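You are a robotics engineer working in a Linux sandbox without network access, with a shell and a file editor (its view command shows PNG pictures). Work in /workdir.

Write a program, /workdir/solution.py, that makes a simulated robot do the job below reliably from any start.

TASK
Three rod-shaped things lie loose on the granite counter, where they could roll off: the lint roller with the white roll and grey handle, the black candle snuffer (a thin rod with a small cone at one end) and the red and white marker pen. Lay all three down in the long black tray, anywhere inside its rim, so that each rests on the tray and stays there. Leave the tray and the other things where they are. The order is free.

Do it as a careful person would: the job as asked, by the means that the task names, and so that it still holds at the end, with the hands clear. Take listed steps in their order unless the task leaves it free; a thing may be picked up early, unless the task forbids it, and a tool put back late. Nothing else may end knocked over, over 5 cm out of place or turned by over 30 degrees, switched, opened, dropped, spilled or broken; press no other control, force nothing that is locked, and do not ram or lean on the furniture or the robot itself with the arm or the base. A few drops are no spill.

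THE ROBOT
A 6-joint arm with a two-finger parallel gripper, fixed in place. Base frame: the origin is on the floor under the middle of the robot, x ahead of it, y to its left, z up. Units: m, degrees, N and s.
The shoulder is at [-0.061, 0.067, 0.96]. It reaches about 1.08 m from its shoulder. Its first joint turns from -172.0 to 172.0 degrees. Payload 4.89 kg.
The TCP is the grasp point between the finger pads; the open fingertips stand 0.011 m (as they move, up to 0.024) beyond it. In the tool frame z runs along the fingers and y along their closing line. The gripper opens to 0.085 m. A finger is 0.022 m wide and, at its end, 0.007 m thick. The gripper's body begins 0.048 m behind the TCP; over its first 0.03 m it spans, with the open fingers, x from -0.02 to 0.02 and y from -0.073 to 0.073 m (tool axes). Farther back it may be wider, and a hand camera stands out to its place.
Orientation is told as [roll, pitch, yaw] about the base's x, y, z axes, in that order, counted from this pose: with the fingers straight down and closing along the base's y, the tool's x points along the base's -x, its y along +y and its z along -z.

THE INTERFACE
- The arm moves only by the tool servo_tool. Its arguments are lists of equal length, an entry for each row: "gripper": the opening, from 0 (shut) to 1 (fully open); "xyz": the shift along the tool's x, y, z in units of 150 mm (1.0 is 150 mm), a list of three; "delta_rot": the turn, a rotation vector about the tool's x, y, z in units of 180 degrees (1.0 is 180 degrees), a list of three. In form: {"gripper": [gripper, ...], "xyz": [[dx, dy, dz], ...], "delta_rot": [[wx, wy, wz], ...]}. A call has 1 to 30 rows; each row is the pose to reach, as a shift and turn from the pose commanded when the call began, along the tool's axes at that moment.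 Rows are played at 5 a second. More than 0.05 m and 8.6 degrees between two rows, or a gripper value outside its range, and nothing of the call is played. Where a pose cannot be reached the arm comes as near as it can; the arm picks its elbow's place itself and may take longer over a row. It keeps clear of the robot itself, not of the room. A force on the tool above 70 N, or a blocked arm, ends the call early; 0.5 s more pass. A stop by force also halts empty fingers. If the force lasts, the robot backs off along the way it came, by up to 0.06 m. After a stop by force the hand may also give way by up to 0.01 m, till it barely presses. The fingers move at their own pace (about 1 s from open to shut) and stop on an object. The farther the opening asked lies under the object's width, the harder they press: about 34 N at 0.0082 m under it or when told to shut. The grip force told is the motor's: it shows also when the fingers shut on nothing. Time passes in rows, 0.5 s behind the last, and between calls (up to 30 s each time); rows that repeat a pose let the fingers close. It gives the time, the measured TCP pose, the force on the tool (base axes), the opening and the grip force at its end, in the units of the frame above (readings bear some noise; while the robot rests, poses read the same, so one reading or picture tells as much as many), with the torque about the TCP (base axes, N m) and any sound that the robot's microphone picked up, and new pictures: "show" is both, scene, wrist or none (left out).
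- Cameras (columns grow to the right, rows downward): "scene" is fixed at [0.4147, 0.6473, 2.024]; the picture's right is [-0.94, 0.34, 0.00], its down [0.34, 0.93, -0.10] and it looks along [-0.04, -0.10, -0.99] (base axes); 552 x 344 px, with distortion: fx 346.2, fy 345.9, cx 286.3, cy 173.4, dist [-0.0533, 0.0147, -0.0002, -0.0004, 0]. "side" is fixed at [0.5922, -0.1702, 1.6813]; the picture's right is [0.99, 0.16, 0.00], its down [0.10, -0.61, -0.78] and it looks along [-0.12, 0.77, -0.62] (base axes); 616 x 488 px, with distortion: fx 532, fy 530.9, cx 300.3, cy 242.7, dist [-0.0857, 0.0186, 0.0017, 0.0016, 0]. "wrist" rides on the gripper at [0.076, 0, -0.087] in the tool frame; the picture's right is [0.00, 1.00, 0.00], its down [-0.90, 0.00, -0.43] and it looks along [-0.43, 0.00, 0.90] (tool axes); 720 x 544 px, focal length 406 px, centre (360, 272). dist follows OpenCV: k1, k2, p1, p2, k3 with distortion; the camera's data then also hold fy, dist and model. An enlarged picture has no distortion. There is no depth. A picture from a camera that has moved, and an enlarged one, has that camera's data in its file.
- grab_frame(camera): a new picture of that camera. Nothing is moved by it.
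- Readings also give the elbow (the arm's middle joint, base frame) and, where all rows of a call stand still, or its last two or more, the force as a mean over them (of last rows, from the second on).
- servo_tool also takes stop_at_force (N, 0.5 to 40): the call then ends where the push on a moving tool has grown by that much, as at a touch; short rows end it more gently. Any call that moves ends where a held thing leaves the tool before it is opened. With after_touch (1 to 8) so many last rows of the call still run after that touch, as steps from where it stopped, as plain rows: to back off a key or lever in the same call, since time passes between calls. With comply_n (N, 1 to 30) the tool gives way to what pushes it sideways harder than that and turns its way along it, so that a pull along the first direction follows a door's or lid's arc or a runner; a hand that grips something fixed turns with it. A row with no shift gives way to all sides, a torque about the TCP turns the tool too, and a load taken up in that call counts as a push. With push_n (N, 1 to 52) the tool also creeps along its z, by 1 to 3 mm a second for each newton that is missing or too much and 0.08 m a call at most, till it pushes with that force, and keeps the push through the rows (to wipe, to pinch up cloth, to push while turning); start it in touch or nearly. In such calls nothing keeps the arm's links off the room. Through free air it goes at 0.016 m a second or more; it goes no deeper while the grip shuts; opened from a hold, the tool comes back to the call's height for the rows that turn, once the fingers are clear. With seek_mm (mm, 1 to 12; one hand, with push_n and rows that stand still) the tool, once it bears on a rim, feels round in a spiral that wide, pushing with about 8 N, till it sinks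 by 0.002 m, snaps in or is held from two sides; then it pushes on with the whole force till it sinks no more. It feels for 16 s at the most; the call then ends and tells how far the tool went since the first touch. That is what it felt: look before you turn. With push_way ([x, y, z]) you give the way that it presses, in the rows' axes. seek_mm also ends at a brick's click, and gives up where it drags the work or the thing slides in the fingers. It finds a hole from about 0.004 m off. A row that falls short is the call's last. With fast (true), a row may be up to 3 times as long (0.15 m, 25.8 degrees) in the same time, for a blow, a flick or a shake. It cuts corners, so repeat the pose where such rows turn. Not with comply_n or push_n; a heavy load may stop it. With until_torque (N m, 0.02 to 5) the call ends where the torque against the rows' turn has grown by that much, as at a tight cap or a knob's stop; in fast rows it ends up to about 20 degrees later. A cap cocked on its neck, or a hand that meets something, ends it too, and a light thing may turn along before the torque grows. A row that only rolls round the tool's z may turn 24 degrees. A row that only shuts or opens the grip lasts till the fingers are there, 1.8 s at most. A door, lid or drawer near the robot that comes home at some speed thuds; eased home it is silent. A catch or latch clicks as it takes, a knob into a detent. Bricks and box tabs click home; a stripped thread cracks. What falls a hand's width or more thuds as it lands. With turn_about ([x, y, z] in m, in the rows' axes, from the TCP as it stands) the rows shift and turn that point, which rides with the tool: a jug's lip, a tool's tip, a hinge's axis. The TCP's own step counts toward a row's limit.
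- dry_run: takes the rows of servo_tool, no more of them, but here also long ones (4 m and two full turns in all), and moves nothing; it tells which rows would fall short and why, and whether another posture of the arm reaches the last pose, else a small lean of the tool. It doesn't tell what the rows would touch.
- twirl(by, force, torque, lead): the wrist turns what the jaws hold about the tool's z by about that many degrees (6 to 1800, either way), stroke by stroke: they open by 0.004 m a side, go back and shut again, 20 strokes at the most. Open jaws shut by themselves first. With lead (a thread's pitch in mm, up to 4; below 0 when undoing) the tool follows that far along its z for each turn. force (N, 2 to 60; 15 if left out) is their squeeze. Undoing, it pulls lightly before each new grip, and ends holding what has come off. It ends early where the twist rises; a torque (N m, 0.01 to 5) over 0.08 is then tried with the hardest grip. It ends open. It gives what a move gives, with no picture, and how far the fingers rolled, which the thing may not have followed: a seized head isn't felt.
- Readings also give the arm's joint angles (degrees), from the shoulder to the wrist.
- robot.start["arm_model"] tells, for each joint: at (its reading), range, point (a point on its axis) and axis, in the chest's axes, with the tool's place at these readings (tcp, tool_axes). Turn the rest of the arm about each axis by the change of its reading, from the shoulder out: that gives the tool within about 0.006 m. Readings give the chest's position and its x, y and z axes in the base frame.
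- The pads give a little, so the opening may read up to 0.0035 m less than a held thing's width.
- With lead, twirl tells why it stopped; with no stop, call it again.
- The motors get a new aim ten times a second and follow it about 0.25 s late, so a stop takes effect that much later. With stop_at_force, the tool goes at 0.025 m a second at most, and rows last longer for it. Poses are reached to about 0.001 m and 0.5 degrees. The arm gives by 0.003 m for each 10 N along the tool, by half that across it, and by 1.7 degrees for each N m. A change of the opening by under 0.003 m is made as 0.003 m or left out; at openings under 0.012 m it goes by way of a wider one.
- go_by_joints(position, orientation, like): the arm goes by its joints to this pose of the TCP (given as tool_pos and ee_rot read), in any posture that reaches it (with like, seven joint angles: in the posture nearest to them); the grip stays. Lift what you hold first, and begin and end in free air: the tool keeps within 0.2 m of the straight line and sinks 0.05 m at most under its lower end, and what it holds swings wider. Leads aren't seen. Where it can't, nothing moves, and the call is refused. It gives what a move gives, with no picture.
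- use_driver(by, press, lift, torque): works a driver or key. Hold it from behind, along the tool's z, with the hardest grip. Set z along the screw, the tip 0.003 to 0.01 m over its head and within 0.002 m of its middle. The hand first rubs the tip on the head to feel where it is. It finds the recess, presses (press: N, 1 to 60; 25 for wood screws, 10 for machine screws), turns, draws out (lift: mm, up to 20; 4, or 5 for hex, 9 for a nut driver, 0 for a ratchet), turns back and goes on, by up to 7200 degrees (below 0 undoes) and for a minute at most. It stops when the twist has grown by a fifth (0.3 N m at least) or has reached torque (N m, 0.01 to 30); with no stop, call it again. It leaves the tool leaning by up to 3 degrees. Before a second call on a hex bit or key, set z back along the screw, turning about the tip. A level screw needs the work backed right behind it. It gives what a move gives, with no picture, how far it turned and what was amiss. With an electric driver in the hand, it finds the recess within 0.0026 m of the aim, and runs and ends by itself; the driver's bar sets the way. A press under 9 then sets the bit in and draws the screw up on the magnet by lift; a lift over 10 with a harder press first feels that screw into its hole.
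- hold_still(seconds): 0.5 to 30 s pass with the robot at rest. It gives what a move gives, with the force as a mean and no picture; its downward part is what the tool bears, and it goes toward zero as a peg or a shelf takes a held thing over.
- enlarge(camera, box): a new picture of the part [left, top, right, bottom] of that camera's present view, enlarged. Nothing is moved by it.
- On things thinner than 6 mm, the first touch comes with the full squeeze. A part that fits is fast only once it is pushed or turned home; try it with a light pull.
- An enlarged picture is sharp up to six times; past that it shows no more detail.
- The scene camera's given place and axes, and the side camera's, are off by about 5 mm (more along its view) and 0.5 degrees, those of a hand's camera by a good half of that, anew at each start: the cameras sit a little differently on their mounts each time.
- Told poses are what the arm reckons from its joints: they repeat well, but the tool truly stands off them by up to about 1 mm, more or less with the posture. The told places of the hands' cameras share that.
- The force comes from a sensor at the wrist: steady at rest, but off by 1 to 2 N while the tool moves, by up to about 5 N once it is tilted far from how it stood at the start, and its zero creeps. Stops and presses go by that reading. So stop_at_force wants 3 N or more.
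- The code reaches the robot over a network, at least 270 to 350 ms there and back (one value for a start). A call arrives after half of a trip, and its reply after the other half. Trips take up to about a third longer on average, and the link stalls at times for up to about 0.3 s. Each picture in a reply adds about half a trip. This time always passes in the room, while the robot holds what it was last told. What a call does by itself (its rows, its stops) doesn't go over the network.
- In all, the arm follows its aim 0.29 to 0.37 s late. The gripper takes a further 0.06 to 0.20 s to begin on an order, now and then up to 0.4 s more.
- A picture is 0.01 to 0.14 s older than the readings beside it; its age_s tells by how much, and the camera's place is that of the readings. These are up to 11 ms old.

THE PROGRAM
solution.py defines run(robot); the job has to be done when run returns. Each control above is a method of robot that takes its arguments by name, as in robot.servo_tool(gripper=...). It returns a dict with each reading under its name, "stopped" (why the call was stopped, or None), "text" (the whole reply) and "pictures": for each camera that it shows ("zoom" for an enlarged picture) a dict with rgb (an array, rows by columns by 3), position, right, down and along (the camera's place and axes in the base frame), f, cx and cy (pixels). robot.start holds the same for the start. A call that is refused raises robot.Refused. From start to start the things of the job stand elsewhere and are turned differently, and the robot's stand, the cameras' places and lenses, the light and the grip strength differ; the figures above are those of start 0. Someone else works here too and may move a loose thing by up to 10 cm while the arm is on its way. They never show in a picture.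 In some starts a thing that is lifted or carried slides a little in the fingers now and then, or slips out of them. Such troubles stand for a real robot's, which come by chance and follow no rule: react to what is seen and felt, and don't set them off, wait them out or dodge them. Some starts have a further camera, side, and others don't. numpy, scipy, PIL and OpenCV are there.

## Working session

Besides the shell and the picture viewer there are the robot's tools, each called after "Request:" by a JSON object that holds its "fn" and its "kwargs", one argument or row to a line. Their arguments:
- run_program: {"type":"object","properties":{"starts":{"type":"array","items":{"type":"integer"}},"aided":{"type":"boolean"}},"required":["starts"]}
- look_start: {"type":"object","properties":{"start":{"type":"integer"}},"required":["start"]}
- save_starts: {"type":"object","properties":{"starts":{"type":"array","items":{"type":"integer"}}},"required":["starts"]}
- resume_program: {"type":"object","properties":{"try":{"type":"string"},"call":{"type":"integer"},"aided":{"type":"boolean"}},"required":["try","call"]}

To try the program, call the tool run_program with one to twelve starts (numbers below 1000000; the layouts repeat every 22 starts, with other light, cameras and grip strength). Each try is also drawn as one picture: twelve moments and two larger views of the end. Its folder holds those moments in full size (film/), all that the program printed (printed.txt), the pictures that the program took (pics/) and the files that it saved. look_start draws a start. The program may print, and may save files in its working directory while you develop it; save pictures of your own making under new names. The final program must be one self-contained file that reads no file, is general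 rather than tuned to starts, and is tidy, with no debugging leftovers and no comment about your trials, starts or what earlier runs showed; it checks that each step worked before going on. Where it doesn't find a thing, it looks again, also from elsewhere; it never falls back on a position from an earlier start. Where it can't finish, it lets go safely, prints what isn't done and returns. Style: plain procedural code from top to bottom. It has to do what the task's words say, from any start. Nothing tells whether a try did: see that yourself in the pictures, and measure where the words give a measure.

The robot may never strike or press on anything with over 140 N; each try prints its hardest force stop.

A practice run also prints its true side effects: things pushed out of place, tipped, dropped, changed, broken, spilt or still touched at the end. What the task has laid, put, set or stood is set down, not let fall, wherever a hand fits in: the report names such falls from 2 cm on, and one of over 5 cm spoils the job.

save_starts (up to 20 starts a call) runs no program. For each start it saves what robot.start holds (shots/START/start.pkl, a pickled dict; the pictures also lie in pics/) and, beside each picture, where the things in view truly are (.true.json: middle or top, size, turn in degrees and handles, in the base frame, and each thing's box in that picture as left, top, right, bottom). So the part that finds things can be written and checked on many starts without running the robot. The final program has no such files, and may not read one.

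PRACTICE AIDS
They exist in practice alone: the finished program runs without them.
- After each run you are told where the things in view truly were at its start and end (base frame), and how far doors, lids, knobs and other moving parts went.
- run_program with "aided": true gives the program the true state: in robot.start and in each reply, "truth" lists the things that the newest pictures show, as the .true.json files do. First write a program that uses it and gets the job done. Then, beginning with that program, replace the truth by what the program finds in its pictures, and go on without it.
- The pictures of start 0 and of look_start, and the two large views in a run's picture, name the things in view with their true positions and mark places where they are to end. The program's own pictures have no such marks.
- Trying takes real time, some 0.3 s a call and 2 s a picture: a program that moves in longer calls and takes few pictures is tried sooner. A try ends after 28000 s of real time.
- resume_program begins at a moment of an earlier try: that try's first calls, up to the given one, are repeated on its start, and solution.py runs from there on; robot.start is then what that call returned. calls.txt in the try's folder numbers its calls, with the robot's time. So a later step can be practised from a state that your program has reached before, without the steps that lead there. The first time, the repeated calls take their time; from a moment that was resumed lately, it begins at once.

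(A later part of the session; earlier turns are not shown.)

```bash
cd /workdir; cat > summ.py <<'E'
import pickle,json,os
import numpy as np
for s in range(40):
    d=pickle.load(open(f'shots/{s}/start.pkl','rb'))
    th={}
    for c in d['pictures']:
        for t in json.load(open(f'shots/{s}/pics/000_{c}.true.json'))['things']:
            th[t['name']]=t
    print(s,d['tool_pos'],d['ee_rot'],d['chest position'],list(d['pictures']), d['pictures']['scene']['position'],d['pictures']['scene']['rgb'].shape,d['pictures']['wrist']['f'])
    for n,t in sorted(th.items()):
        print('    ',n,t.get('centre',t.get('top')),t['size'],t['yaw'],t.get('tilt'),t.get('foot_top_z'),t.get('handles'))
E
python3 summ.py
```

```text
0 [0.155, 0.4481, 1.264] [0.0, 0.0, 0.1] [0.0, -0.0, 0.9601] ['scene', 'wrist', 'side'] [0.4147 0.6473 2.024 ] (344, 552, 3) 406.1
     black tray [0.7, 0.502, 0.938] [0.386, 0.106] -45.0 None None None
     candle snuffer [0.349, 0.839, 0.956] [0.218, 0.034, 0.045] -45.0 0 [0.933, 0.98] None
     lint roller [0.492, 0.851, 0.96] [0.217, 0.051, 0.051] -45.0 0 [0.934, 0.985] [[0.452, 0.891, 0.96]]
     marker pen [0.472, 0.718, 0.943] [0.135, 0.02, 0.018] -171.0 0 [0.934, 0.952] None
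1 [0.4145, 0.2817, 1.2064] [0.0, 0.0, 0.0] [0.0, 0.0, 0.9599] ['scene', 'wrist', 'side'] [0.371  0.2573 1.9477] (344, 552, 3) 406.1
     black tray [0.722, 0.339, 0.938] [0.386, 0.106] -45.0 None None None
     candle snuffer [0.371, 0.675, 0.956] [0.218, 0.034, 0.045] -45.0 0 [0.933, 0.98] None
     lint roller [0.548, 0.726, 0.96] [0.217, 0.051, 0.051] 153.0 0 [0.934, 0.985] [[0.598, 0.7, 0.96]]
     long black tray [0.722, 0.339, 0.945] [0.4, 0.12, 0.022] -45.0 0 [0.934, 0.956] None
     marker pen [0.508, 0.553, 0.943] [0.135, 0.02, 0.018] 3.0 0 [0.934, 0.952] None
     pottery penguin [0.778, 0.421, 0.994] [0.082, 0.067, 0.121] -75.0 0 [0.934, 1.055] None
2 [0.4606, 0.1135, 1.2367] [0.0, -0.2, 0.1] [-0.0001, -0.0001, 0.9599] ['scene', 'wrist', 'side'] [0.4029 0.2694 2.0004] (344, 552, 3) 406.1
     black tray [0.732, 0.329, 0.938] [0.386, 0.106] -45.0 None None None
     candle snuffer [0.381, 0.666, 0.956] [0.218, 0.034, 0.045] -45.0 0 [0.933, 0.98] None
     lint roller [0.524, 0.678, 0.96] [0.217, 0.051, 0.051] -45.0 0 [0.934, 0.985] [[0.484, 0.718, 0.96]]
     marker pen [0.565, 0.523, 0.943] [0.135, 0.02, 0.018] 45.0 0 [0.934, 0.952] None
3 [0.3369, 0.1925, 1.2308] [0.0, 0.1, 0.0] [-0.0001, 0.0001, 0.9601] ['scene', 'wrist', 'side'] [0.1395 0.6271 1.9448] (344, 552, 3) 406.1
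     black tray [0.643, 0.605, 0.938] [0.386, 0.106] -138.0 None None None
     candle snuffer [0.382, 0.695, 0.956] [0.218, 0.034, 0.045] 129.0 0 [0.933, 0.98] None
     lint roller [0.541, 0.835, 0.96] [0.217, 0.051, 0.051] -136.0 0 [0.934, 0.985] [[0.582, 0.874, 0.96]]
     marker pen [0.554, 0.684, 0.943] [0.135, 0.02, 0.018] -113.0 0 [0.934, 0.952] None
4 [0.0082, 0.3875, 1.2458] [0.1, 0.0, 0.0] [-0.0001, -0.0001, 0.9599] ['scene', 'wrist', 'side'] [0.1552 0.2503 2.0026] (344, 552, 3) 406.1
     black tray [0.754, 0.448, 0.938] [0.386, 0.106] -45.0 None None None
     candle snuffer [0.378, 0.767, 0.956] [0.218, 0.034, 0.045] -41.0 0 [0.933, 0.98] None
     lint roller [0.546, 0.798, 0.96] [0.217, 0.051, 0.051] -45.0 0 [0.934, 0.985] [[0.506, 0.838, 0.96]]
     marker pen [0.516, 0.625, 0.943] [0.135, 0.02, 0.018] 125.0 0 [0.934, 0.952] None
5 [0.0855, 0.4667, 1.2277] [0.0, 0.0, 0.0] [-0.0001, 0.0001, 0.96] ['scene', 'wrist', 'side'] [0.6432 0.5784 1.9775] (344, 552, 3) 406.1
     black tray [0.633, 0.428, 0.938] [0.386, 0.106] -45.0 None None None
     candle snuffer [0.282, 0.765, 0.956] [0.218, 0.034, 0.045] -45.0 0 [0.933, 0.98] None
     cookie tin lid [0.272, 0.859, 1.155] [0.084, 0.082, 0.02] -45.0 0 [1.145, 1.165] None
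     lint roller [0.472, 0.776, 0.96] [0.217, 0.051, 0.051] -112.0 0 [0.934, 0.985] [[0.493, 0.829, 0.96]]
     marker pen [0.501, 0.646, 0.943] [0.135, 0.02, 0.018] 58.0 0 [0.934, 0.952] None
6 [0.4481, 0.168, 1.2444] [-0.1, 0.0, 0.0] [0.0002, -0.0002, 0.96] ['scene', 'wrist', 'side'] [0.6967 0.4295 1.9554] (344, 552, 3) 406.1
     black tray [0.729, 0.332, 0.938] [0.386, 0.106] -45.0 None None None
     candle snuffer [0.414, 0.598, 0.956] [0.218, 0.034, 0.045] 143.0 0 [0.933, 0.98] None
     lint roller [0.581, 0.67, 0.96] [0.217, 0.051, 0.051] -149.0 0 [0.934, 0.985] [[0.63, 0.699, 0.96]]
     long black tray [0.729, 0.332, 0.945] [0.4, 0.12, 0.022] -45.0 0 [0.934, 0.956] None
     marker pen [0.563, 0.526, 0.943] [0.135, 0.02, 0.018] 45.0 0 [0.934, 0.952] None
7 [0.0058, 0.5119, 1.1732] [0.0, 0.1, 0.0] [-0.0002, -0.0001, 0.9599] ['scene', 'wrist', 'side'] [0.5939 0.4281 2.0373] (344, 552, 3) 406.1
     black tray [0.738, 0.393, 0.938] [0.386, 0.106] -45.0 None None None
     candle snuffer [0.387, 0.73, 0.956] [0.218, 0.034, 0.045] -45.0 0 [0.933, 0.98] None
     lint roller [0.511, 0.728, 0.96] [0.217, 0.051, 0.051] 127.0 0 [0.934, 0.985] [[0.545, 0.682, 0.96]]
     marker pen [0.522, 0.578, 0.943] [0.135, 0.02, 0.018] 132.0 0 [0.934, 0.952] None
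8 [0.1428, 0.4522, 1.2506] [0.0, 0.0, -0.1] [0.0003, 0.0001, 0.96] ['scene', 'wrist', 'side'] [0.6987 0.4249 1.9805] (344, 552, 3) 406.1
     black tray [0.704, 0.356, 0.938] [0.386, 0.106] -45.0 None None None
     candle snuffer [0.353, 0.693, 0.956] [0.218, 0.034, 0.045] -45.0 0 [0.933, 0.98] None
     cookie tin lid [0.344, 0.788, 1.155] [0.084, 0.082, 0.02] -45.0 0 [1.145, 1.165] None
     lint roller [0.525, 0.737, 0.96] [0.217, 0.051, 0.051] 174.0 0 [0.934, 0.985] [[0.581, 0.731, 0.96]]
     marker pen [0.503, 0.559, 0.943] [0.135, 0.02, 0.018] -27.0 0 [0.934, 0.952] None
     tall cookie tin [0.344, 0.788, 1.048] [0.076, 0.076, 0.228] -45.0 0 [0.934, 1.162] None
9 [0.4907, 0.2135, 1.1974] [0.0, -0.1, 0.0] [0.0, -0.0001, 0.9599] ['scene', 'wrist', 'side'] [0.2419 0.4917 1.9464] (344, 552, 3) 406.1
     black tray [0.711, 0.35, 0.938] [0.386, 0.106] -45.0 None None None
     candle snuffer [0.36, 0.687, 0.956] [0.218, 0.034, 0.045] -45.0 0 [0.933, 0.98] None
     lint roller [0.519, 0.626, 0.96] [0.217, 0.051, 0.051] 46.0 0 [0.934, 0.985] [[0.48, 0.586, 0.96]]
     long black tray [0.711, 0.35, 0.945] [0.4, 0.12, 0.022] -45.0 0 [0.934, 0.956] None
     marker pen [0.576, 0.577, 0.943] [0.135, 0.02, 0.018] 26.0 0 [0.934, 0.952] None
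     pottery penguin [0.767, 0.432, 0.994] [0.082, 0.067, 0.121] -75.0 0 [0.934, 1.055] None
10 [0.1836, 0.4364, 1.234] [-0.1, 0.0, 0.0] [0.0, -0.0001, 0.96] ['scene', 'wrist', 'side'] [0.6972 0.5737 1.9881] (344, 552, 3) 406.1
     black tray [0.768, 0.363, 0.938] [0.386, 0.106] -45.0 None None None
     candle snuffer [0.417, 0.7, 0.956] [0.218, 0.034, 0.045] -45.0 0 [0.933, 0.98] None
     cookie tin lid [0.407, 0.795, 1.155] [0.084, 0.082, 0.02] -45.0 0 [1.145, 1.165] None
     lint roller [0.564, 0.725, 0.96] [0.217, 0.051, 0.051] 177.0 0 [0.934, 0.985] [[0.621, 0.722, 0.96]]
     marker pen [0.537, 0.545, 0.943] [0.135, 0.02, 0.018] -52.0 0 [0.934, 0.952] None
11 [0.2463, 0.4207, 1.1621] [0.0, 0.0, 0.0] [-0.0002, -0.0003, 0.96] ['scene', 'wrist', 'side'] [0.6317 0.4935 2.0011] (344, 552, 3) 406.1
     black tray [0.822, 0.309, 0.938] [0.386, 0.106] -45.0 None None None
     candle snuffer [0.507, 0.662, 0.956] [0.218, 0.034, 0.045] -127.0 0 [0.933, 0.98] None
     cookie tin lid [0.462, 0.74, 1.155] [0.084, 0.082, 0.02] -45.0 0 [1.145, 1.165] None
     lint roller [0.718, 0.652, 0.96] [0.217, 0.051, 0.051] -132.0 0 [0.934, 0.985] [[0.756, 0.694, 0.96]]
     marker pen [0.596, 0.496, 0.943] [0.135, 0.02, 0.018] -173.0 0 [0.934, 0.952] None
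     tall cookie tin [0.462, 0.74, 1.048] [0.076, 0.076, 0.228] -45.0 0 [0.934, 1.162] None
12 [0.5216, 0.094, 1.2039] [0.0, 0.0, 0.1] [-0.0, 0.0, 0.9599] ['scene', 'wrist', 'side'] [0.6618 0.2334 1.921 ] (344, 552, 3) 406.1
     black tray [0.632, 0.429, 0.938] [0.386, 0.106] -45.0 None None None
     candle snuffer [0.298, 0.717, 0.956] [0.218, 0.034, 0.045] -37.0 0 [0.933, 0.98] None
     left stocking holder [0.732, -0.102, 0.893] [0.08, 0.125, 0.078] -45.0 0 [0.854, 0.932] None
     lint roller [0.424, 0.778, 0.96] [0.217, 0.051, 0.051] -45.0 0 [0.934, 0.985] [[0.384, 0.818, 0.96]]
     long black tray [0.632, 0.429, 0.945] [0.4, 0.12, 0.022] -45.0 0 [0.934, 0.956] None
     marker pen [0.466, 0.623, 0.943] [0.135, 0.02, 0.018] 45.0 0 [0.934, 0.952] None
13 [0.3974, 0.2069, 1.1921] [0.0, -0.1, 0.0] [0.0003, 0.0, 0.9602] ['scene', 'wrist', 'side'] [0.1583 0.4178 1.9186] (344, 552, 3) 406.1
     black tray [0.689, 0.442, 0.938] [0.386, 0.106] -45.0 None None None
     candle snuffer [0.373, 0.708, 0.956] [0.218, 0.034, 0.045] -49.0 0 [0.933, 0.98] None
     lint roller [0.478, 0.785, 0.96] [0.217, 0.051, 0.051] -31.0 0 [0.934, 0.985] [[0.43, 0.814, 0.96]]
     marker pen [0.523, 0.636, 0.943] [0.135, 0.02, 0.018] 45.0 0 [0.934, 0.952] None
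14 [0.5497, -0.0145, 1.1629] [0.0, 0.0, 0.1] [-0.0, -0.0, 0.96] ['scene', 'wrist', 'side'] [0.7991 0.2637 1.9358] (344, 552, 3) 406.1
     black tray [0.743, 0.388, 0.938] [0.386, 0.106] -45.0 None None None
     candle snuffer [0.453, 0.664, 0.956] [0.218, 0.034, 0.045] -27.0 0 [0.933, 0.98] None
     left stocking holder [0.838, -0.137, 0.893] [0.08, 0.125, 0.078] -45.0 0 [0.854, 0.932] None
     lint roller [0.584, 0.744, 0.96] [0.217, 0.051, 0.051] -50.0 0 [0.934, 0.985] [[0.548, 0.788, 0.96]]
     marker pen [0.577, 0.583, 0.943] [0.135, 0.02, 0.018] 45.0 0 [0.934, 0.952] None
     stocking loop [0.814, -0.163, 0.844] [0.046, 0.004, 0.046] -46.0 6 [0.819, 0.869] None
15 [0.0087, 0.4741, 1.2201] [0.1, 0.0, 0.0] [-0.0002, 0.0, 0.9601] ['scene', 'wrist', 'side'] [0.6733 0.4032 2.0529] (344, 552, 3) 406.1
     black tray [0.779, 0.423, 0.938] [0.386, 0.106] -45.0 None None None
     candle snuffer [0.428, 0.76, 0.956] [0.218, 0.034, 0.045] -45.0 0 [0.933, 0.98] None
     lint roller [0.582, 0.783, 0.96] [0.217, 0.051, 0.051] -46.0 0 [0.934, 0.985] [[0.542, 0.823, 0.96]]
     marker pen [0.572, 0.623, 0.943] [0.135, 0.02, 0.018] -85.0 0 [0.934, 0.952] None
16 [0.0037, 0.3877, 1.2672] [0.0, 0.0, 0.0] [-0.0001, 0.0, 0.9601] ['scene', 'wrist', 'side'] [0.3746 0.218  2.0349] (344, 552, 3) 406.1
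     black tray [0.751, 0.451, 0.938] [0.386, 0.106] -45.0 None None None
     candle snuffer [0.476, 0.739, 0.956] [0.218, 0.034, 0.045] -34.0 0 [0.933, 0.98] None
     lint roller [0.543, 0.8, 0.96] [0.217, 0.051, 0.051] -45.0 0 [0.934, 0.985] [[0.503, 0.84, 0.96]]
     marker pen [0.585, 0.646, 0.943] [0.135, 0.02, 0.018] 45.0 0 [0.934, 0.952] None
17 [0.2196, 0.5156, 1.178] [0.0, 0.0, 0.0] [0.0001, 0.0002, 0.9599] ['scene', 'wrist', 'side'] [0.6406 0.3493 1.9702] (344, 552, 3) 406.1
     black tray [0.678, 0.383, 0.938] [0.386, 0.106] -45.0 None None None
     candle snuffer [0.327, 0.719, 0.956] [0.218, 0.034, 0.045] -45.0 0 [0.933, 0.98] None
     cookie tin lid [0.317, 0.814, 1.155] [0.084, 0.082, 0.02] -45.0 0 [1.145, 1.165] None
     lint roller [0.588, 0.682, 0.96] [0.217, 0.051, 0.051] 155.0 0 [0.934, 0.985] [[0.639, 0.659, 0.96]]
     marker pen [0.45, 0.561, 0.943] [0.135, 0.02, 0.018] 144.0 0 [0.934, 0.952] None
     tall cookie tin [0.317, 0.814, 1.048] [0.076, 0.076, 0.228] -45.0 0 [0.934, 1.162] None
18 [0.0972, 0.4597, 1.1743] [0.0, 0.0, 0.0] [-0.0001, -0.0002, 0.9602] ['scene', 'wrist', 'side'] [0.3503 0.5388 2.0066] (344, 552, 3) 406.1
     black tray [0.662, 0.399, 0.938] [0.386, 0.106] -45.0 None None None
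     candle snuffer [0.311, 0.736, 0.956] [0.218, 0.034, 0.045] -45.0 0 [0.933, 0.98] None
     cookie tin lid [0.301, 0.83, 1.155] [0.084, 0.082, 0.02] -45.0 0 [1.145, 1.165] None
     lint roller [0.453, 0.658, 0.96] [0.217, 0.051, 0.051] 43.0 0 [0.934, 0.985] [[0.411, 0.619, 0.96]]
     marker pen [0.496, 0.593, 0.943] [0.135, 0.02, 0.018] 45.0 0 [0.934, 0.952] None
     tall cookie tin [0.301, 0.83, 1.048] [0.076, 0.076, 0.228] -45.0 0 [0.934, 1.162] None
19 [0.4955, 0.1636, 1.2349] [0.0, 0.0, 0.0] [-0.0, -0.0001, 0.96] ['scene', 'wrist', 'side'] [0.7438 0.4574 1.9914] (344, 552, 3) 406.1
     black tray [0.75, 0.453, 0.938] [0.386, 0.106] -45.0 None None None
     candle snuffer [0.399, 0.789, 0.956] [0.218, 0.034, 0.045] -45.0 0 [0.933, 0.98] None
     lint roller [0.542, 0.802, 0.96] [0.217, 0.051, 0.051] -45.0 0 [0.934, 0.985] [[0.502, 0.842, 0.96]]
     marker pen [0.623, 0.678, 0.943] [0.135, 0.02, 0.018] 58.0 0 [0.934, 0.952] None
20 [0.5375, 0.2582, 1.1658] [0.0, 0.0, 0.1] [-0.0002, -0.0001, 0.9601] ['scene', 'wrist', 'side'] [0.4599 0.5876 1.9956] (344, 552, 3) 406.1
     black tray [0.723, 0.409, 0.938] [0.386, 0.106] -45.0 None None None
     candle snuffer [0.372, 0.745, 0.956] [0.218, 0.034, 0.045] -45.0 0 [0.933, 0.98] None
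     lint roller [0.515, 0.758, 0.96] [0.217, 0.051, 0.051] -45.0 0 [0.934, 0.985] [[0.475, 0.798, 0.96]]
     long black tray [0.723, 0.409, 0.945] [0.4, 0.12, 0.022] -45.0 0 [0.934, 0.956] None
     marker pen [0.53, 0.578, 0.943] [0.135, 0.02, 0.018] 23.0 0 [0.934, 0.952] None
     pottery penguin [0.779, 0.491, 0.994] [0.082, 0.067, 0.121] -75.0 0 [0.934, 1.055] None
21 [0.4644, 0.0972, 1.2454] [0.0, -0.1, 0.0] [0.0, 0.0001, 0.96] ['scene', 'wrist', 'side'] [0.1401 0.4445 1.9665] (344, 552, 3) 406.1
     black tray [0.707, 0.425, 0.938] [0.386, 0.106] -45.0 None None None
     candle snuffer [0.356, 0.761, 0.956] [0.218, 0.034, 0.045] -45.0 0 [0.933, 0.98] None
     lint roller [0.499, 0.774, 0.96] [0.217, 0.051, 0.051] -45.0 0 [0.934, 0.985] [[0.459, 0.814, 0.96]]
     marker pen [0.512, 0.612, 0.943] [0.135, 0.02, 0.018] 26.0 0 [0.934, 0.952] None
22 [0.5587, 0.0491, 1.1991] [0.0, -0.1, 0.0] [-0.0001, 0.0001, 0.9599] ['scene', 'wrist', 'side'] [0.6991 0.5449 2.0248] (344, 552, 3) 406.1
     black tray [0.7, 0.502, 0.938] [0.386, 0.106] -45.0 None None None
     candle snuffer [0.349, 0.839, 0.956] [0.218, 0.034, 0.045] -45.0 0 [0.933, 0.98] None
     large pine cone [0.94, 0.042, 1.011] [0.133, 0.126, 0.212] -45.0 0 [0.905, 1.116] None
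     left stocking holder [0.803, -0.031, 0.893] [0.08, 0.125, 0.078] -45.0 0 [0.854, 0.932] None
     lint roller [0.492, 0.851, 0.96] [0.217, 0.051, 0.051] -45.0 0 [0.934, 0.985] [[0.452, 0.891, 0.96]]
     marker pen [0.472, 0.718, 0.943] [0.135, 0.02, 0.018] -171.0 0 [0.934, 0.952] None
     stocking loop [0.779, -0.057, 0.844] [0.046, 0.004, 0.046] -46.0 6 [0.819, 0.869] None
23 [0.404, 0.3572, 1.1649] [0.0, 0.0, 0.0] [0.0, -0.0, 0.96] ['scene', 'wrist', 'side'] [0.6764 0.4566 1.9857] (344, 552, 3) 406.1
     black tray [0.722, 0.339, 0.938] [0.386, 0.106] -45.0 None None None
     candle snuffer [0.371, 0.675, 0.956] [0.218, 0.034, 0.045] -45.0 0 [0.933, 0.98] None
     ceramic cottage [0.674, 0.67, 1.354] [0.12, 0.08, 0.105] -45.0 0 [1.302, 1.407] None
     cookie tin lid [0.361, 0.77, 1.155] [0.084, 0.082, 0.02] -45.0 0 [1.145, 1.165] None
     lint roller [0.548, 0.726, 0.96] [0.217, 0.051, 0.051] 153.0 0 [0.934, 0.985] [[0.598, 0.7, 0.96]]
     long black tray [0.722, 0.339, 0.945] [0.4, 0.12, 0.022] -45.0 0 [0.934, 0.956] None
     marker pen [0.508, 0.553, 0.943] [0.135, 0.02, 0.018] 3.0 0 [0.934, 0.952] None
     pottery penguin [0.778, 0.421, 0.994] [0.082, 0.067, 0.121] -75.0 0 [0.934, 1.055] None
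     tall cookie tin [0.361, 0.77, 1.048] [0.076, 0.076, 0.228] -45.0 0 [0.934, 1.162] None
24 [0.0532, 0.4605, 1.1975] [0.0, 0.0, 0.1] [-0.0002, 0.0, 0.9601] ['scene', 'wrist', 'side'] [0.6579 0.1031 1.9662] (344, 552, 3) 406.1
     black tray [0.732, 0.329, 0.938] [0.386, 0.106] -45.0 None None None
     candle snuffer [0.381, 0.666, 0.956] [0.218, 0.034, 0.045] -45.0 0 [0.933, 0.98] None
     cookie tin lid [0.371, 0.76, 1.155] [0.084, 0.082, 0.02] -45.0 0 [1.145, 1.165] None
     lint roller [0.524, 0.678, 0.96] [0.217, 0.051, 0.051] -45.0 0 [0.934, 0.985] [[0.484, 0.718, 0.96]]
     marker pen [0.566, 0.523, 0.943] [0.135, 0.02, 0.018] 45.0 0 [0.934, 0.952] None
25 [0.069, 0.4556, 1.2188] [0.0, 0.0, 0.0] [-0.0, 0.0, 0.96] ['scene', 'wrist', 'side'] [0.3714 0.6411 1.9976] (344, 552, 3) 406.1
     black tray [0.643, 0.605, 0.938] [0.386, 0.106] -138.0 None None None
     candle snuffer [0.382, 0.695, 0.956] [0.218, 0.034, 0.045] 129.0 0 [0.933, 0.98] None
     lint roller [0.541, 0.835, 0.96] [0.217, 0.051, 0.051] -136.0 0 [0.934, 0.985] [[0.582, 0.874, 0.96]]
     marker pen [0.554, 0.684, 0.943] [0.135, 0.02, 0.018] -113.0 0 [0.934, 0.952] None
26 [0.0536, 0.4711, 1.205] [-0.1, 0.1, -0.1] [-0.0002, -0.0001, 0.96] ['scene', 'wrist', 'side'] [0.6122 0.5526 2.0333] (344, 552, 3) 406.1
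     black tray [0.754, 0.448, 0.938] [0.386, 0.106] -45.0 None None None
     candle snuffer [0.378, 0.767, 0.956] [0.218, 0.034, 0.045] -41.0 0 [0.933, 0.98] None
     lint roller [0.546, 0.798, 0.96] [0.217, 0.051, 0.051] -45.0 0 [0.934, 0.985] [[0.506, 0.838, 0.96]]
     marker pen [0.516, 0.625, 0.943] [0.135, 0.02, 0.018] 125.0 0 [0.934, 0.952] None
27 [0.439, 0.1726, 1.2171] [0.0, 0.0, 0.0] [-0.0001, 0.0, 0.96] ['scene', 'wrist', 'side'] [0.4132 0.386  1.9798] (344, 552, 3) 406.1
     black tray [0.633, 0.428, 0.938] [0.386, 0.106] -45.0 None None None
     candle snuffer [0.282, 0.765, 0.956] [0.218, 0.034, 0.045] -45.0 0 [0.933, 0.98] None
     lint roller [0.472, 0.776, 0.96] [0.217, 0.051, 0.051] -112.0 0 [0.934, 0.985] [[0.493, 0.829, 0.96]]
     long black tray [0.633, 0.428, 0.945] [0.4, 0.12, 0.022] -45.0 0 [0.934, 0.956] None
     marker pen [0.501, 0.646, 0.943] [0.135, 0.02, 0.018] 58.0 0 [0.934, 0.952] None
28 [0.066, 0.4698, 1.2248] [0.0, 0.0, 0.0] [0.0, -0.0001, 0.9602] ['scene', 'wrist', 'side'] [0.6333 0.4485 2.0551] (344, 552, 3) 406.1
     black tray [0.729, 0.332, 0.938] [0.386, 0.106] -45.0 None None None
     candle snuffer [0.414, 0.598, 0.956] [0.218, 0.034, 0.045] 143.0 0 [0.933, 0.98] None
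     cookie tin lid [0.368, 0.763, 1.155] [0.084, 0.082, 0.02] -45.0 0 [1.145, 1.165] None
     lint roller [0.581, 0.67, 0.96] [0.217, 0.051, 0.051] -149.0 0 [0.934, 0.985] [[0.63, 0.699, 0.96]]
     marker pen [0.563, 0.526, 0.943] [0.135, 0.02, 0.018] 45.0 0 [0.934, 0.952] None
29 [0.0773, 0.4753, 1.1634] [0.0, 0.0, 0.0] [-0.0001, 0.0, 0.96] ['scene', 'wrist', 'side'] [0.3232 0.7338 1.9623] (344, 552, 3) 406.1
     black tray [0.738, 0.393, 0.938] [0.386, 0.106] -45.0 None None None
     candle snuffer [0.387, 0.73, 0.956] [0.218, 0.034, 0.045] -45.0 0 [0.933, 0.98] None
     lint roller [0.511, 0.728, 0.96] [0.217, 0.051, 0.051] 127.0 0 [0.934, 0.985] [[0.545, 0.682, 0.96]]
     marker pen [0.522, 0.578, 0.943] [0.135, 0.02, 0.018] 132.0 0 [0.934, 0.952] None
30 [0.422, 0.2172, 1.2537] [0.0, 0.0, 0.0] [-0.0001, -0.0001, 0.9601] ['scene', 'wrist', 'side'] [0.6304 0.3005 1.9726] (344, 552, 3) 406.1
     black tray [0.704, 0.356, 0.938] [0.386, 0.106] -45.0 None None None
     candle snuffer [0.353, 0.693, 0.956] [0.218, 0.034, 0.045] -45.0 0 [0.933, 0.98] None
     lint roller [0.525, 0.737, 0.96] [0.217, 0.051, 0.051] 174.0 0 [0.934, 0.985] [[0.581, 0.731, 0.96]]
     long black tray [0.704, 0.356, 0.945] [0.4, 0.12, 0.022] -45.0 0 [0.934, 0.956] None
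     marker pen [0.503, 0.559, 0.943] [0.135, 0.02, 0.018] -27.0 0 [0.934, 0.952] None
31 [0.238, 0.4098, 1.2496] [-0.1, 0.1, 0.1] [0.0001, -0.0, 0.9599] ['scene', 'wrist', 'side'] [0.7003 0.4154 1.983 ] (344, 552, 3) 406.1
     black tray [0.711, 0.35, 0.938] [0.386, 0.106] -45.0 None None None
     candle snuffer [0.36, 0.687, 0.956] [0.218, 0.034, 0.045] -45.0 0 [0.933, 0.98] None
     cookie tin lid [0.35, 0.781, 1.155] [0.084, 0.082, 0.02] -45.0 0 [1.145, 1.165] None
     lint roller [0.519, 0.626, 0.96] [0.217, 0.051, 0.051] 46.0 0 [0.934, 0.985] [[0.48, 0.586, 0.96]]
     marker pen [0.576, 0.577, 0.943] [0.135, 0.02, 0.018] 26.0 0 [0.934, 0.952] None
     tall cookie tin [0.35, 0.781, 1.048] [0.076, 0.076, 0.228] -45.0 0 [0.934, 1.162] None
32 [0.3688, 0.2976, 1.2677] [0.1, 0.0, 0.0] [-0.0001, 0.0001, 0.9599] ['scene', 'wrist', 'side'] [0.4197 0.3013 1.9719] (344, 552, 3) 406.1
     black tray [0.768, 0.363, 0.938] [0.386, 0.106] -45.0 None None None
     candle snuffer [0.417, 0.7, 0.956] [0.218, 0.034, 0.045] -45.0 0 [0.933, 0.98] None
     lint roller [0.564, 0.725, 0.96] [0.217, 0.051, 0.051] 177.0 0 [0.934, 0.985] [[0.621, 0.722, 0.96]]
     marker pen [0.537, 0.545, 0.943] [0.135, 0.02, 0.018] -52.0 0 [0.934, 0.952] None
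33 [0.5198, 0.0188, 1.2326] [0.0, 0.0, 0.1] [0.0001, 0.0001, 0.96] ['scene', 'wrist', 'side'] [0.5939 0.3932 1.961 ] (344, 552, 3) 406.1
     black tray [0.822, 0.309, 0.938] [0.386, 0.106] -45.0 None None None
     candle snuffer [0.506, 0.662, 0.956] [0.218, 0.034, 0.045] -127.0 0 [0.933, 0.98] None
     lint roller [0.718, 0.652, 0.96] [0.217, 0.051, 0.051] -132.0 0 [0.934, 0.985] [[0.756, 0.694, 0.96]]
     marker pen [0.596, 0.496, 0.943] [0.135, 0.02, 0.018] -173.0 0 [0.934, 0.952] None
34 [0.134, 0.4192, 1.1637] [-0.1, 0.0, -0.1] [0.0, 0.0002, 0.9601] ['scene', 'wrist', 'side'] [0.5335 0.2626 1.9672] (344, 552, 3) 406.1
     black tray [0.632, 0.429, 0.938] [0.386, 0.106] -45.0 None None None
     candle snuffer [0.298, 0.717, 0.956] [0.218, 0.034, 0.045] -37.0 0 [0.933, 0.98] None
     lint roller [0.424, 0.778, 0.96] [0.217, 0.051, 0.051] -45.0 0 [0.934, 0.985] [[0.384, 0.818, 0.96]]
     marker pen [0.466, 0.623, 0.943] [0.135, 0.02, 0.018] 45.0 0 [0.934, 0.952] None
35 [0.127, 0.5277, 1.1672] [0.0, 0.0, 0.0] [-0.0, -0.0001, 0.9599] ['scene', 'wrist', 'side'] [0.4538 0.8297 1.9094] (344, 552, 3) 406.1
     black tray [0.689, 0.442, 0.938] [0.386, 0.106] -45.0 None None None
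     candle snuffer [0.373, 0.708, 0.956] [0.218, 0.034, 0.045] -49.0 0 [0.933, 0.98] None
     cookie tin lid [0.33, 0.873, 1.155] [0.084, 0.082, 0.02] -45.0 0 [1.145, 1.165] None
     lint roller [0.478, 0.785, 0.96] [0.217, 0.051, 0.051] -31.0 0 [0.934, 0.985] [[0.43, 0.814, 0.96]]
     marker pen [0.523, 0.636, 0.943] [0.135, 0.02, 0.018] 45.0 0 [0.934, 0.952] None
     tall cookie tin [0.33, 0.873, 1.048] [0.076, 0.076, 0.228] -45.0 0 [0.934, 1.162] None
36 [0.4551, 0.1732, 1.2235] [-0.1, 0.0, 0.0] [-0.0003, 0.0001, 0.96] ['scene', 'wrist', 'side'] [0.8079 0.3862 1.9366] (344, 552, 3) 406.1
     black tray [0.743, 0.388, 0.938] [0.386, 0.106] -45.0 None None None
     candle snuffer [0.453, 0.664, 0.956] [0.218, 0.034, 0.045] -27.0 0 [0.933, 0.98] None
     lint roller [0.584, 0.744, 0.96] [0.217, 0.051, 0.051] -50.0 0 [0.934, 0.985] [[0.548, 0.787, 0.96]]
     marker pen [0.577, 0.583, 0.943] [0.135, 0.02, 0.018] 45.0 0 [0.934, 0.952] None
37 [0.5479, 0.1144, 1.163] [0.0, 0.0, 0.0] [0.0, 0.0, 0.9598] ['scene', 'wrist', 'side'] [0.3872 0.7298 1.969 ] (344, 552, 3) 406.1
     black tray [0.779, 0.423, 0.938] [0.386, 0.106] -45.0 None None None
     candle snuffer [0.428, 0.76, 0.956] [0.218, 0.034, 0.045] -45.0 0 [0.933, 0.98] None
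     lint roller [0.582, 0.783, 0.96] [0.217, 0.051, 0.051] -46.0 0 [0.934, 0.985] [[0.542, 0.823, 0.96]]
     long black tray [0.779, 0.423, 0.945] [0.4, 0.12, 0.022] -45.0 0 [0.934, 0.956] None
     marker pen [0.572, 0.623, 0.943] [0.135, 0.02, 0.018] -85.0 0 [0.934, 0.952] None
38 [0.3987, 0.394, 1.1828] [-0.1, 0.1, 0.0] [0.0001, 0.0002, 0.9601] ['scene', 'wrist', 'side'] [0.6903 0.6351 1.9521] (344, 552, 3) 406.1
     black tray [0.751, 0.451, 0.938] [0.386, 0.106] -45.0 None None None
     candle snuffer [0.476, 0.739, 0.956] [0.218, 0.034, 0.045] -34.0 0 [0.933, 0.98] None
     lint roller [0.543, 0.8, 0.96] [0.217, 0.051, 0.051] -45.0 0 [0.934, 0.985] [[0.503, 0.84, 0.96]]
     long black tray [0.751, 0.451, 0.945] [0.4, 0.12, 0.022] -45.0 0 [0.934, 0.956] None
     marker pen [0.585, 0.646, 0.943] [0.135, 0.02, 0.018] 45.0 0 [0.934, 0.952] None
39 [0.4597, 0.0951, 1.2469] [0.0, 0.0, 0.0] [-0.0001, -0.0, 0.96] ['scene', 'wrist', 'side'] [0.1339 0.5194 1.9319] (344, 552, 3) 406.1
     black tray [0.678, 0.383, 0.938] [0.386, 0.106] -45.0 None None None
     candle snuffer [0.327, 0.719, 0.956] [0.218, 0.034, 0.045] -45.0 0 [0.933, 0.98] None
     lint roller [0.588, 0.682, 0.96] [0.217, 0.051, 0.051] 155.0 0 [0.934, 0.985] [[0.639, 0.659, 0.96]]
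     marker pen [0.45, 0.561, 0.943] [0.135, 0.02, 0.018] 144.0 0 [0.934, 0.952] None
```

```bash
cd /workdir; mkdir -p v; python3 -c "
import cv2,numpy as np
for cam,w,h in (('scene',552,344),('side',480,380)):
  for k in range(2):
    ims=[]
    for s in range(k*12,k*12+12):
        im=cv2.imread(f'shots/{s}/pics/000_{cam}.png'); im=cv2.resize(im,(w,h)); cv2.putText(im,str(s),(5,25),0,0.9,(0,255,255),2); ims.append(im)
    n=3 if cam=='scene' else 4
    cv2.imwrite(f'v/{cam}{k}.png',np.vstack([np.hstack(ims[i:i+n]) for i in range(0,12,n)]))
"
```

```text
(no output)
```

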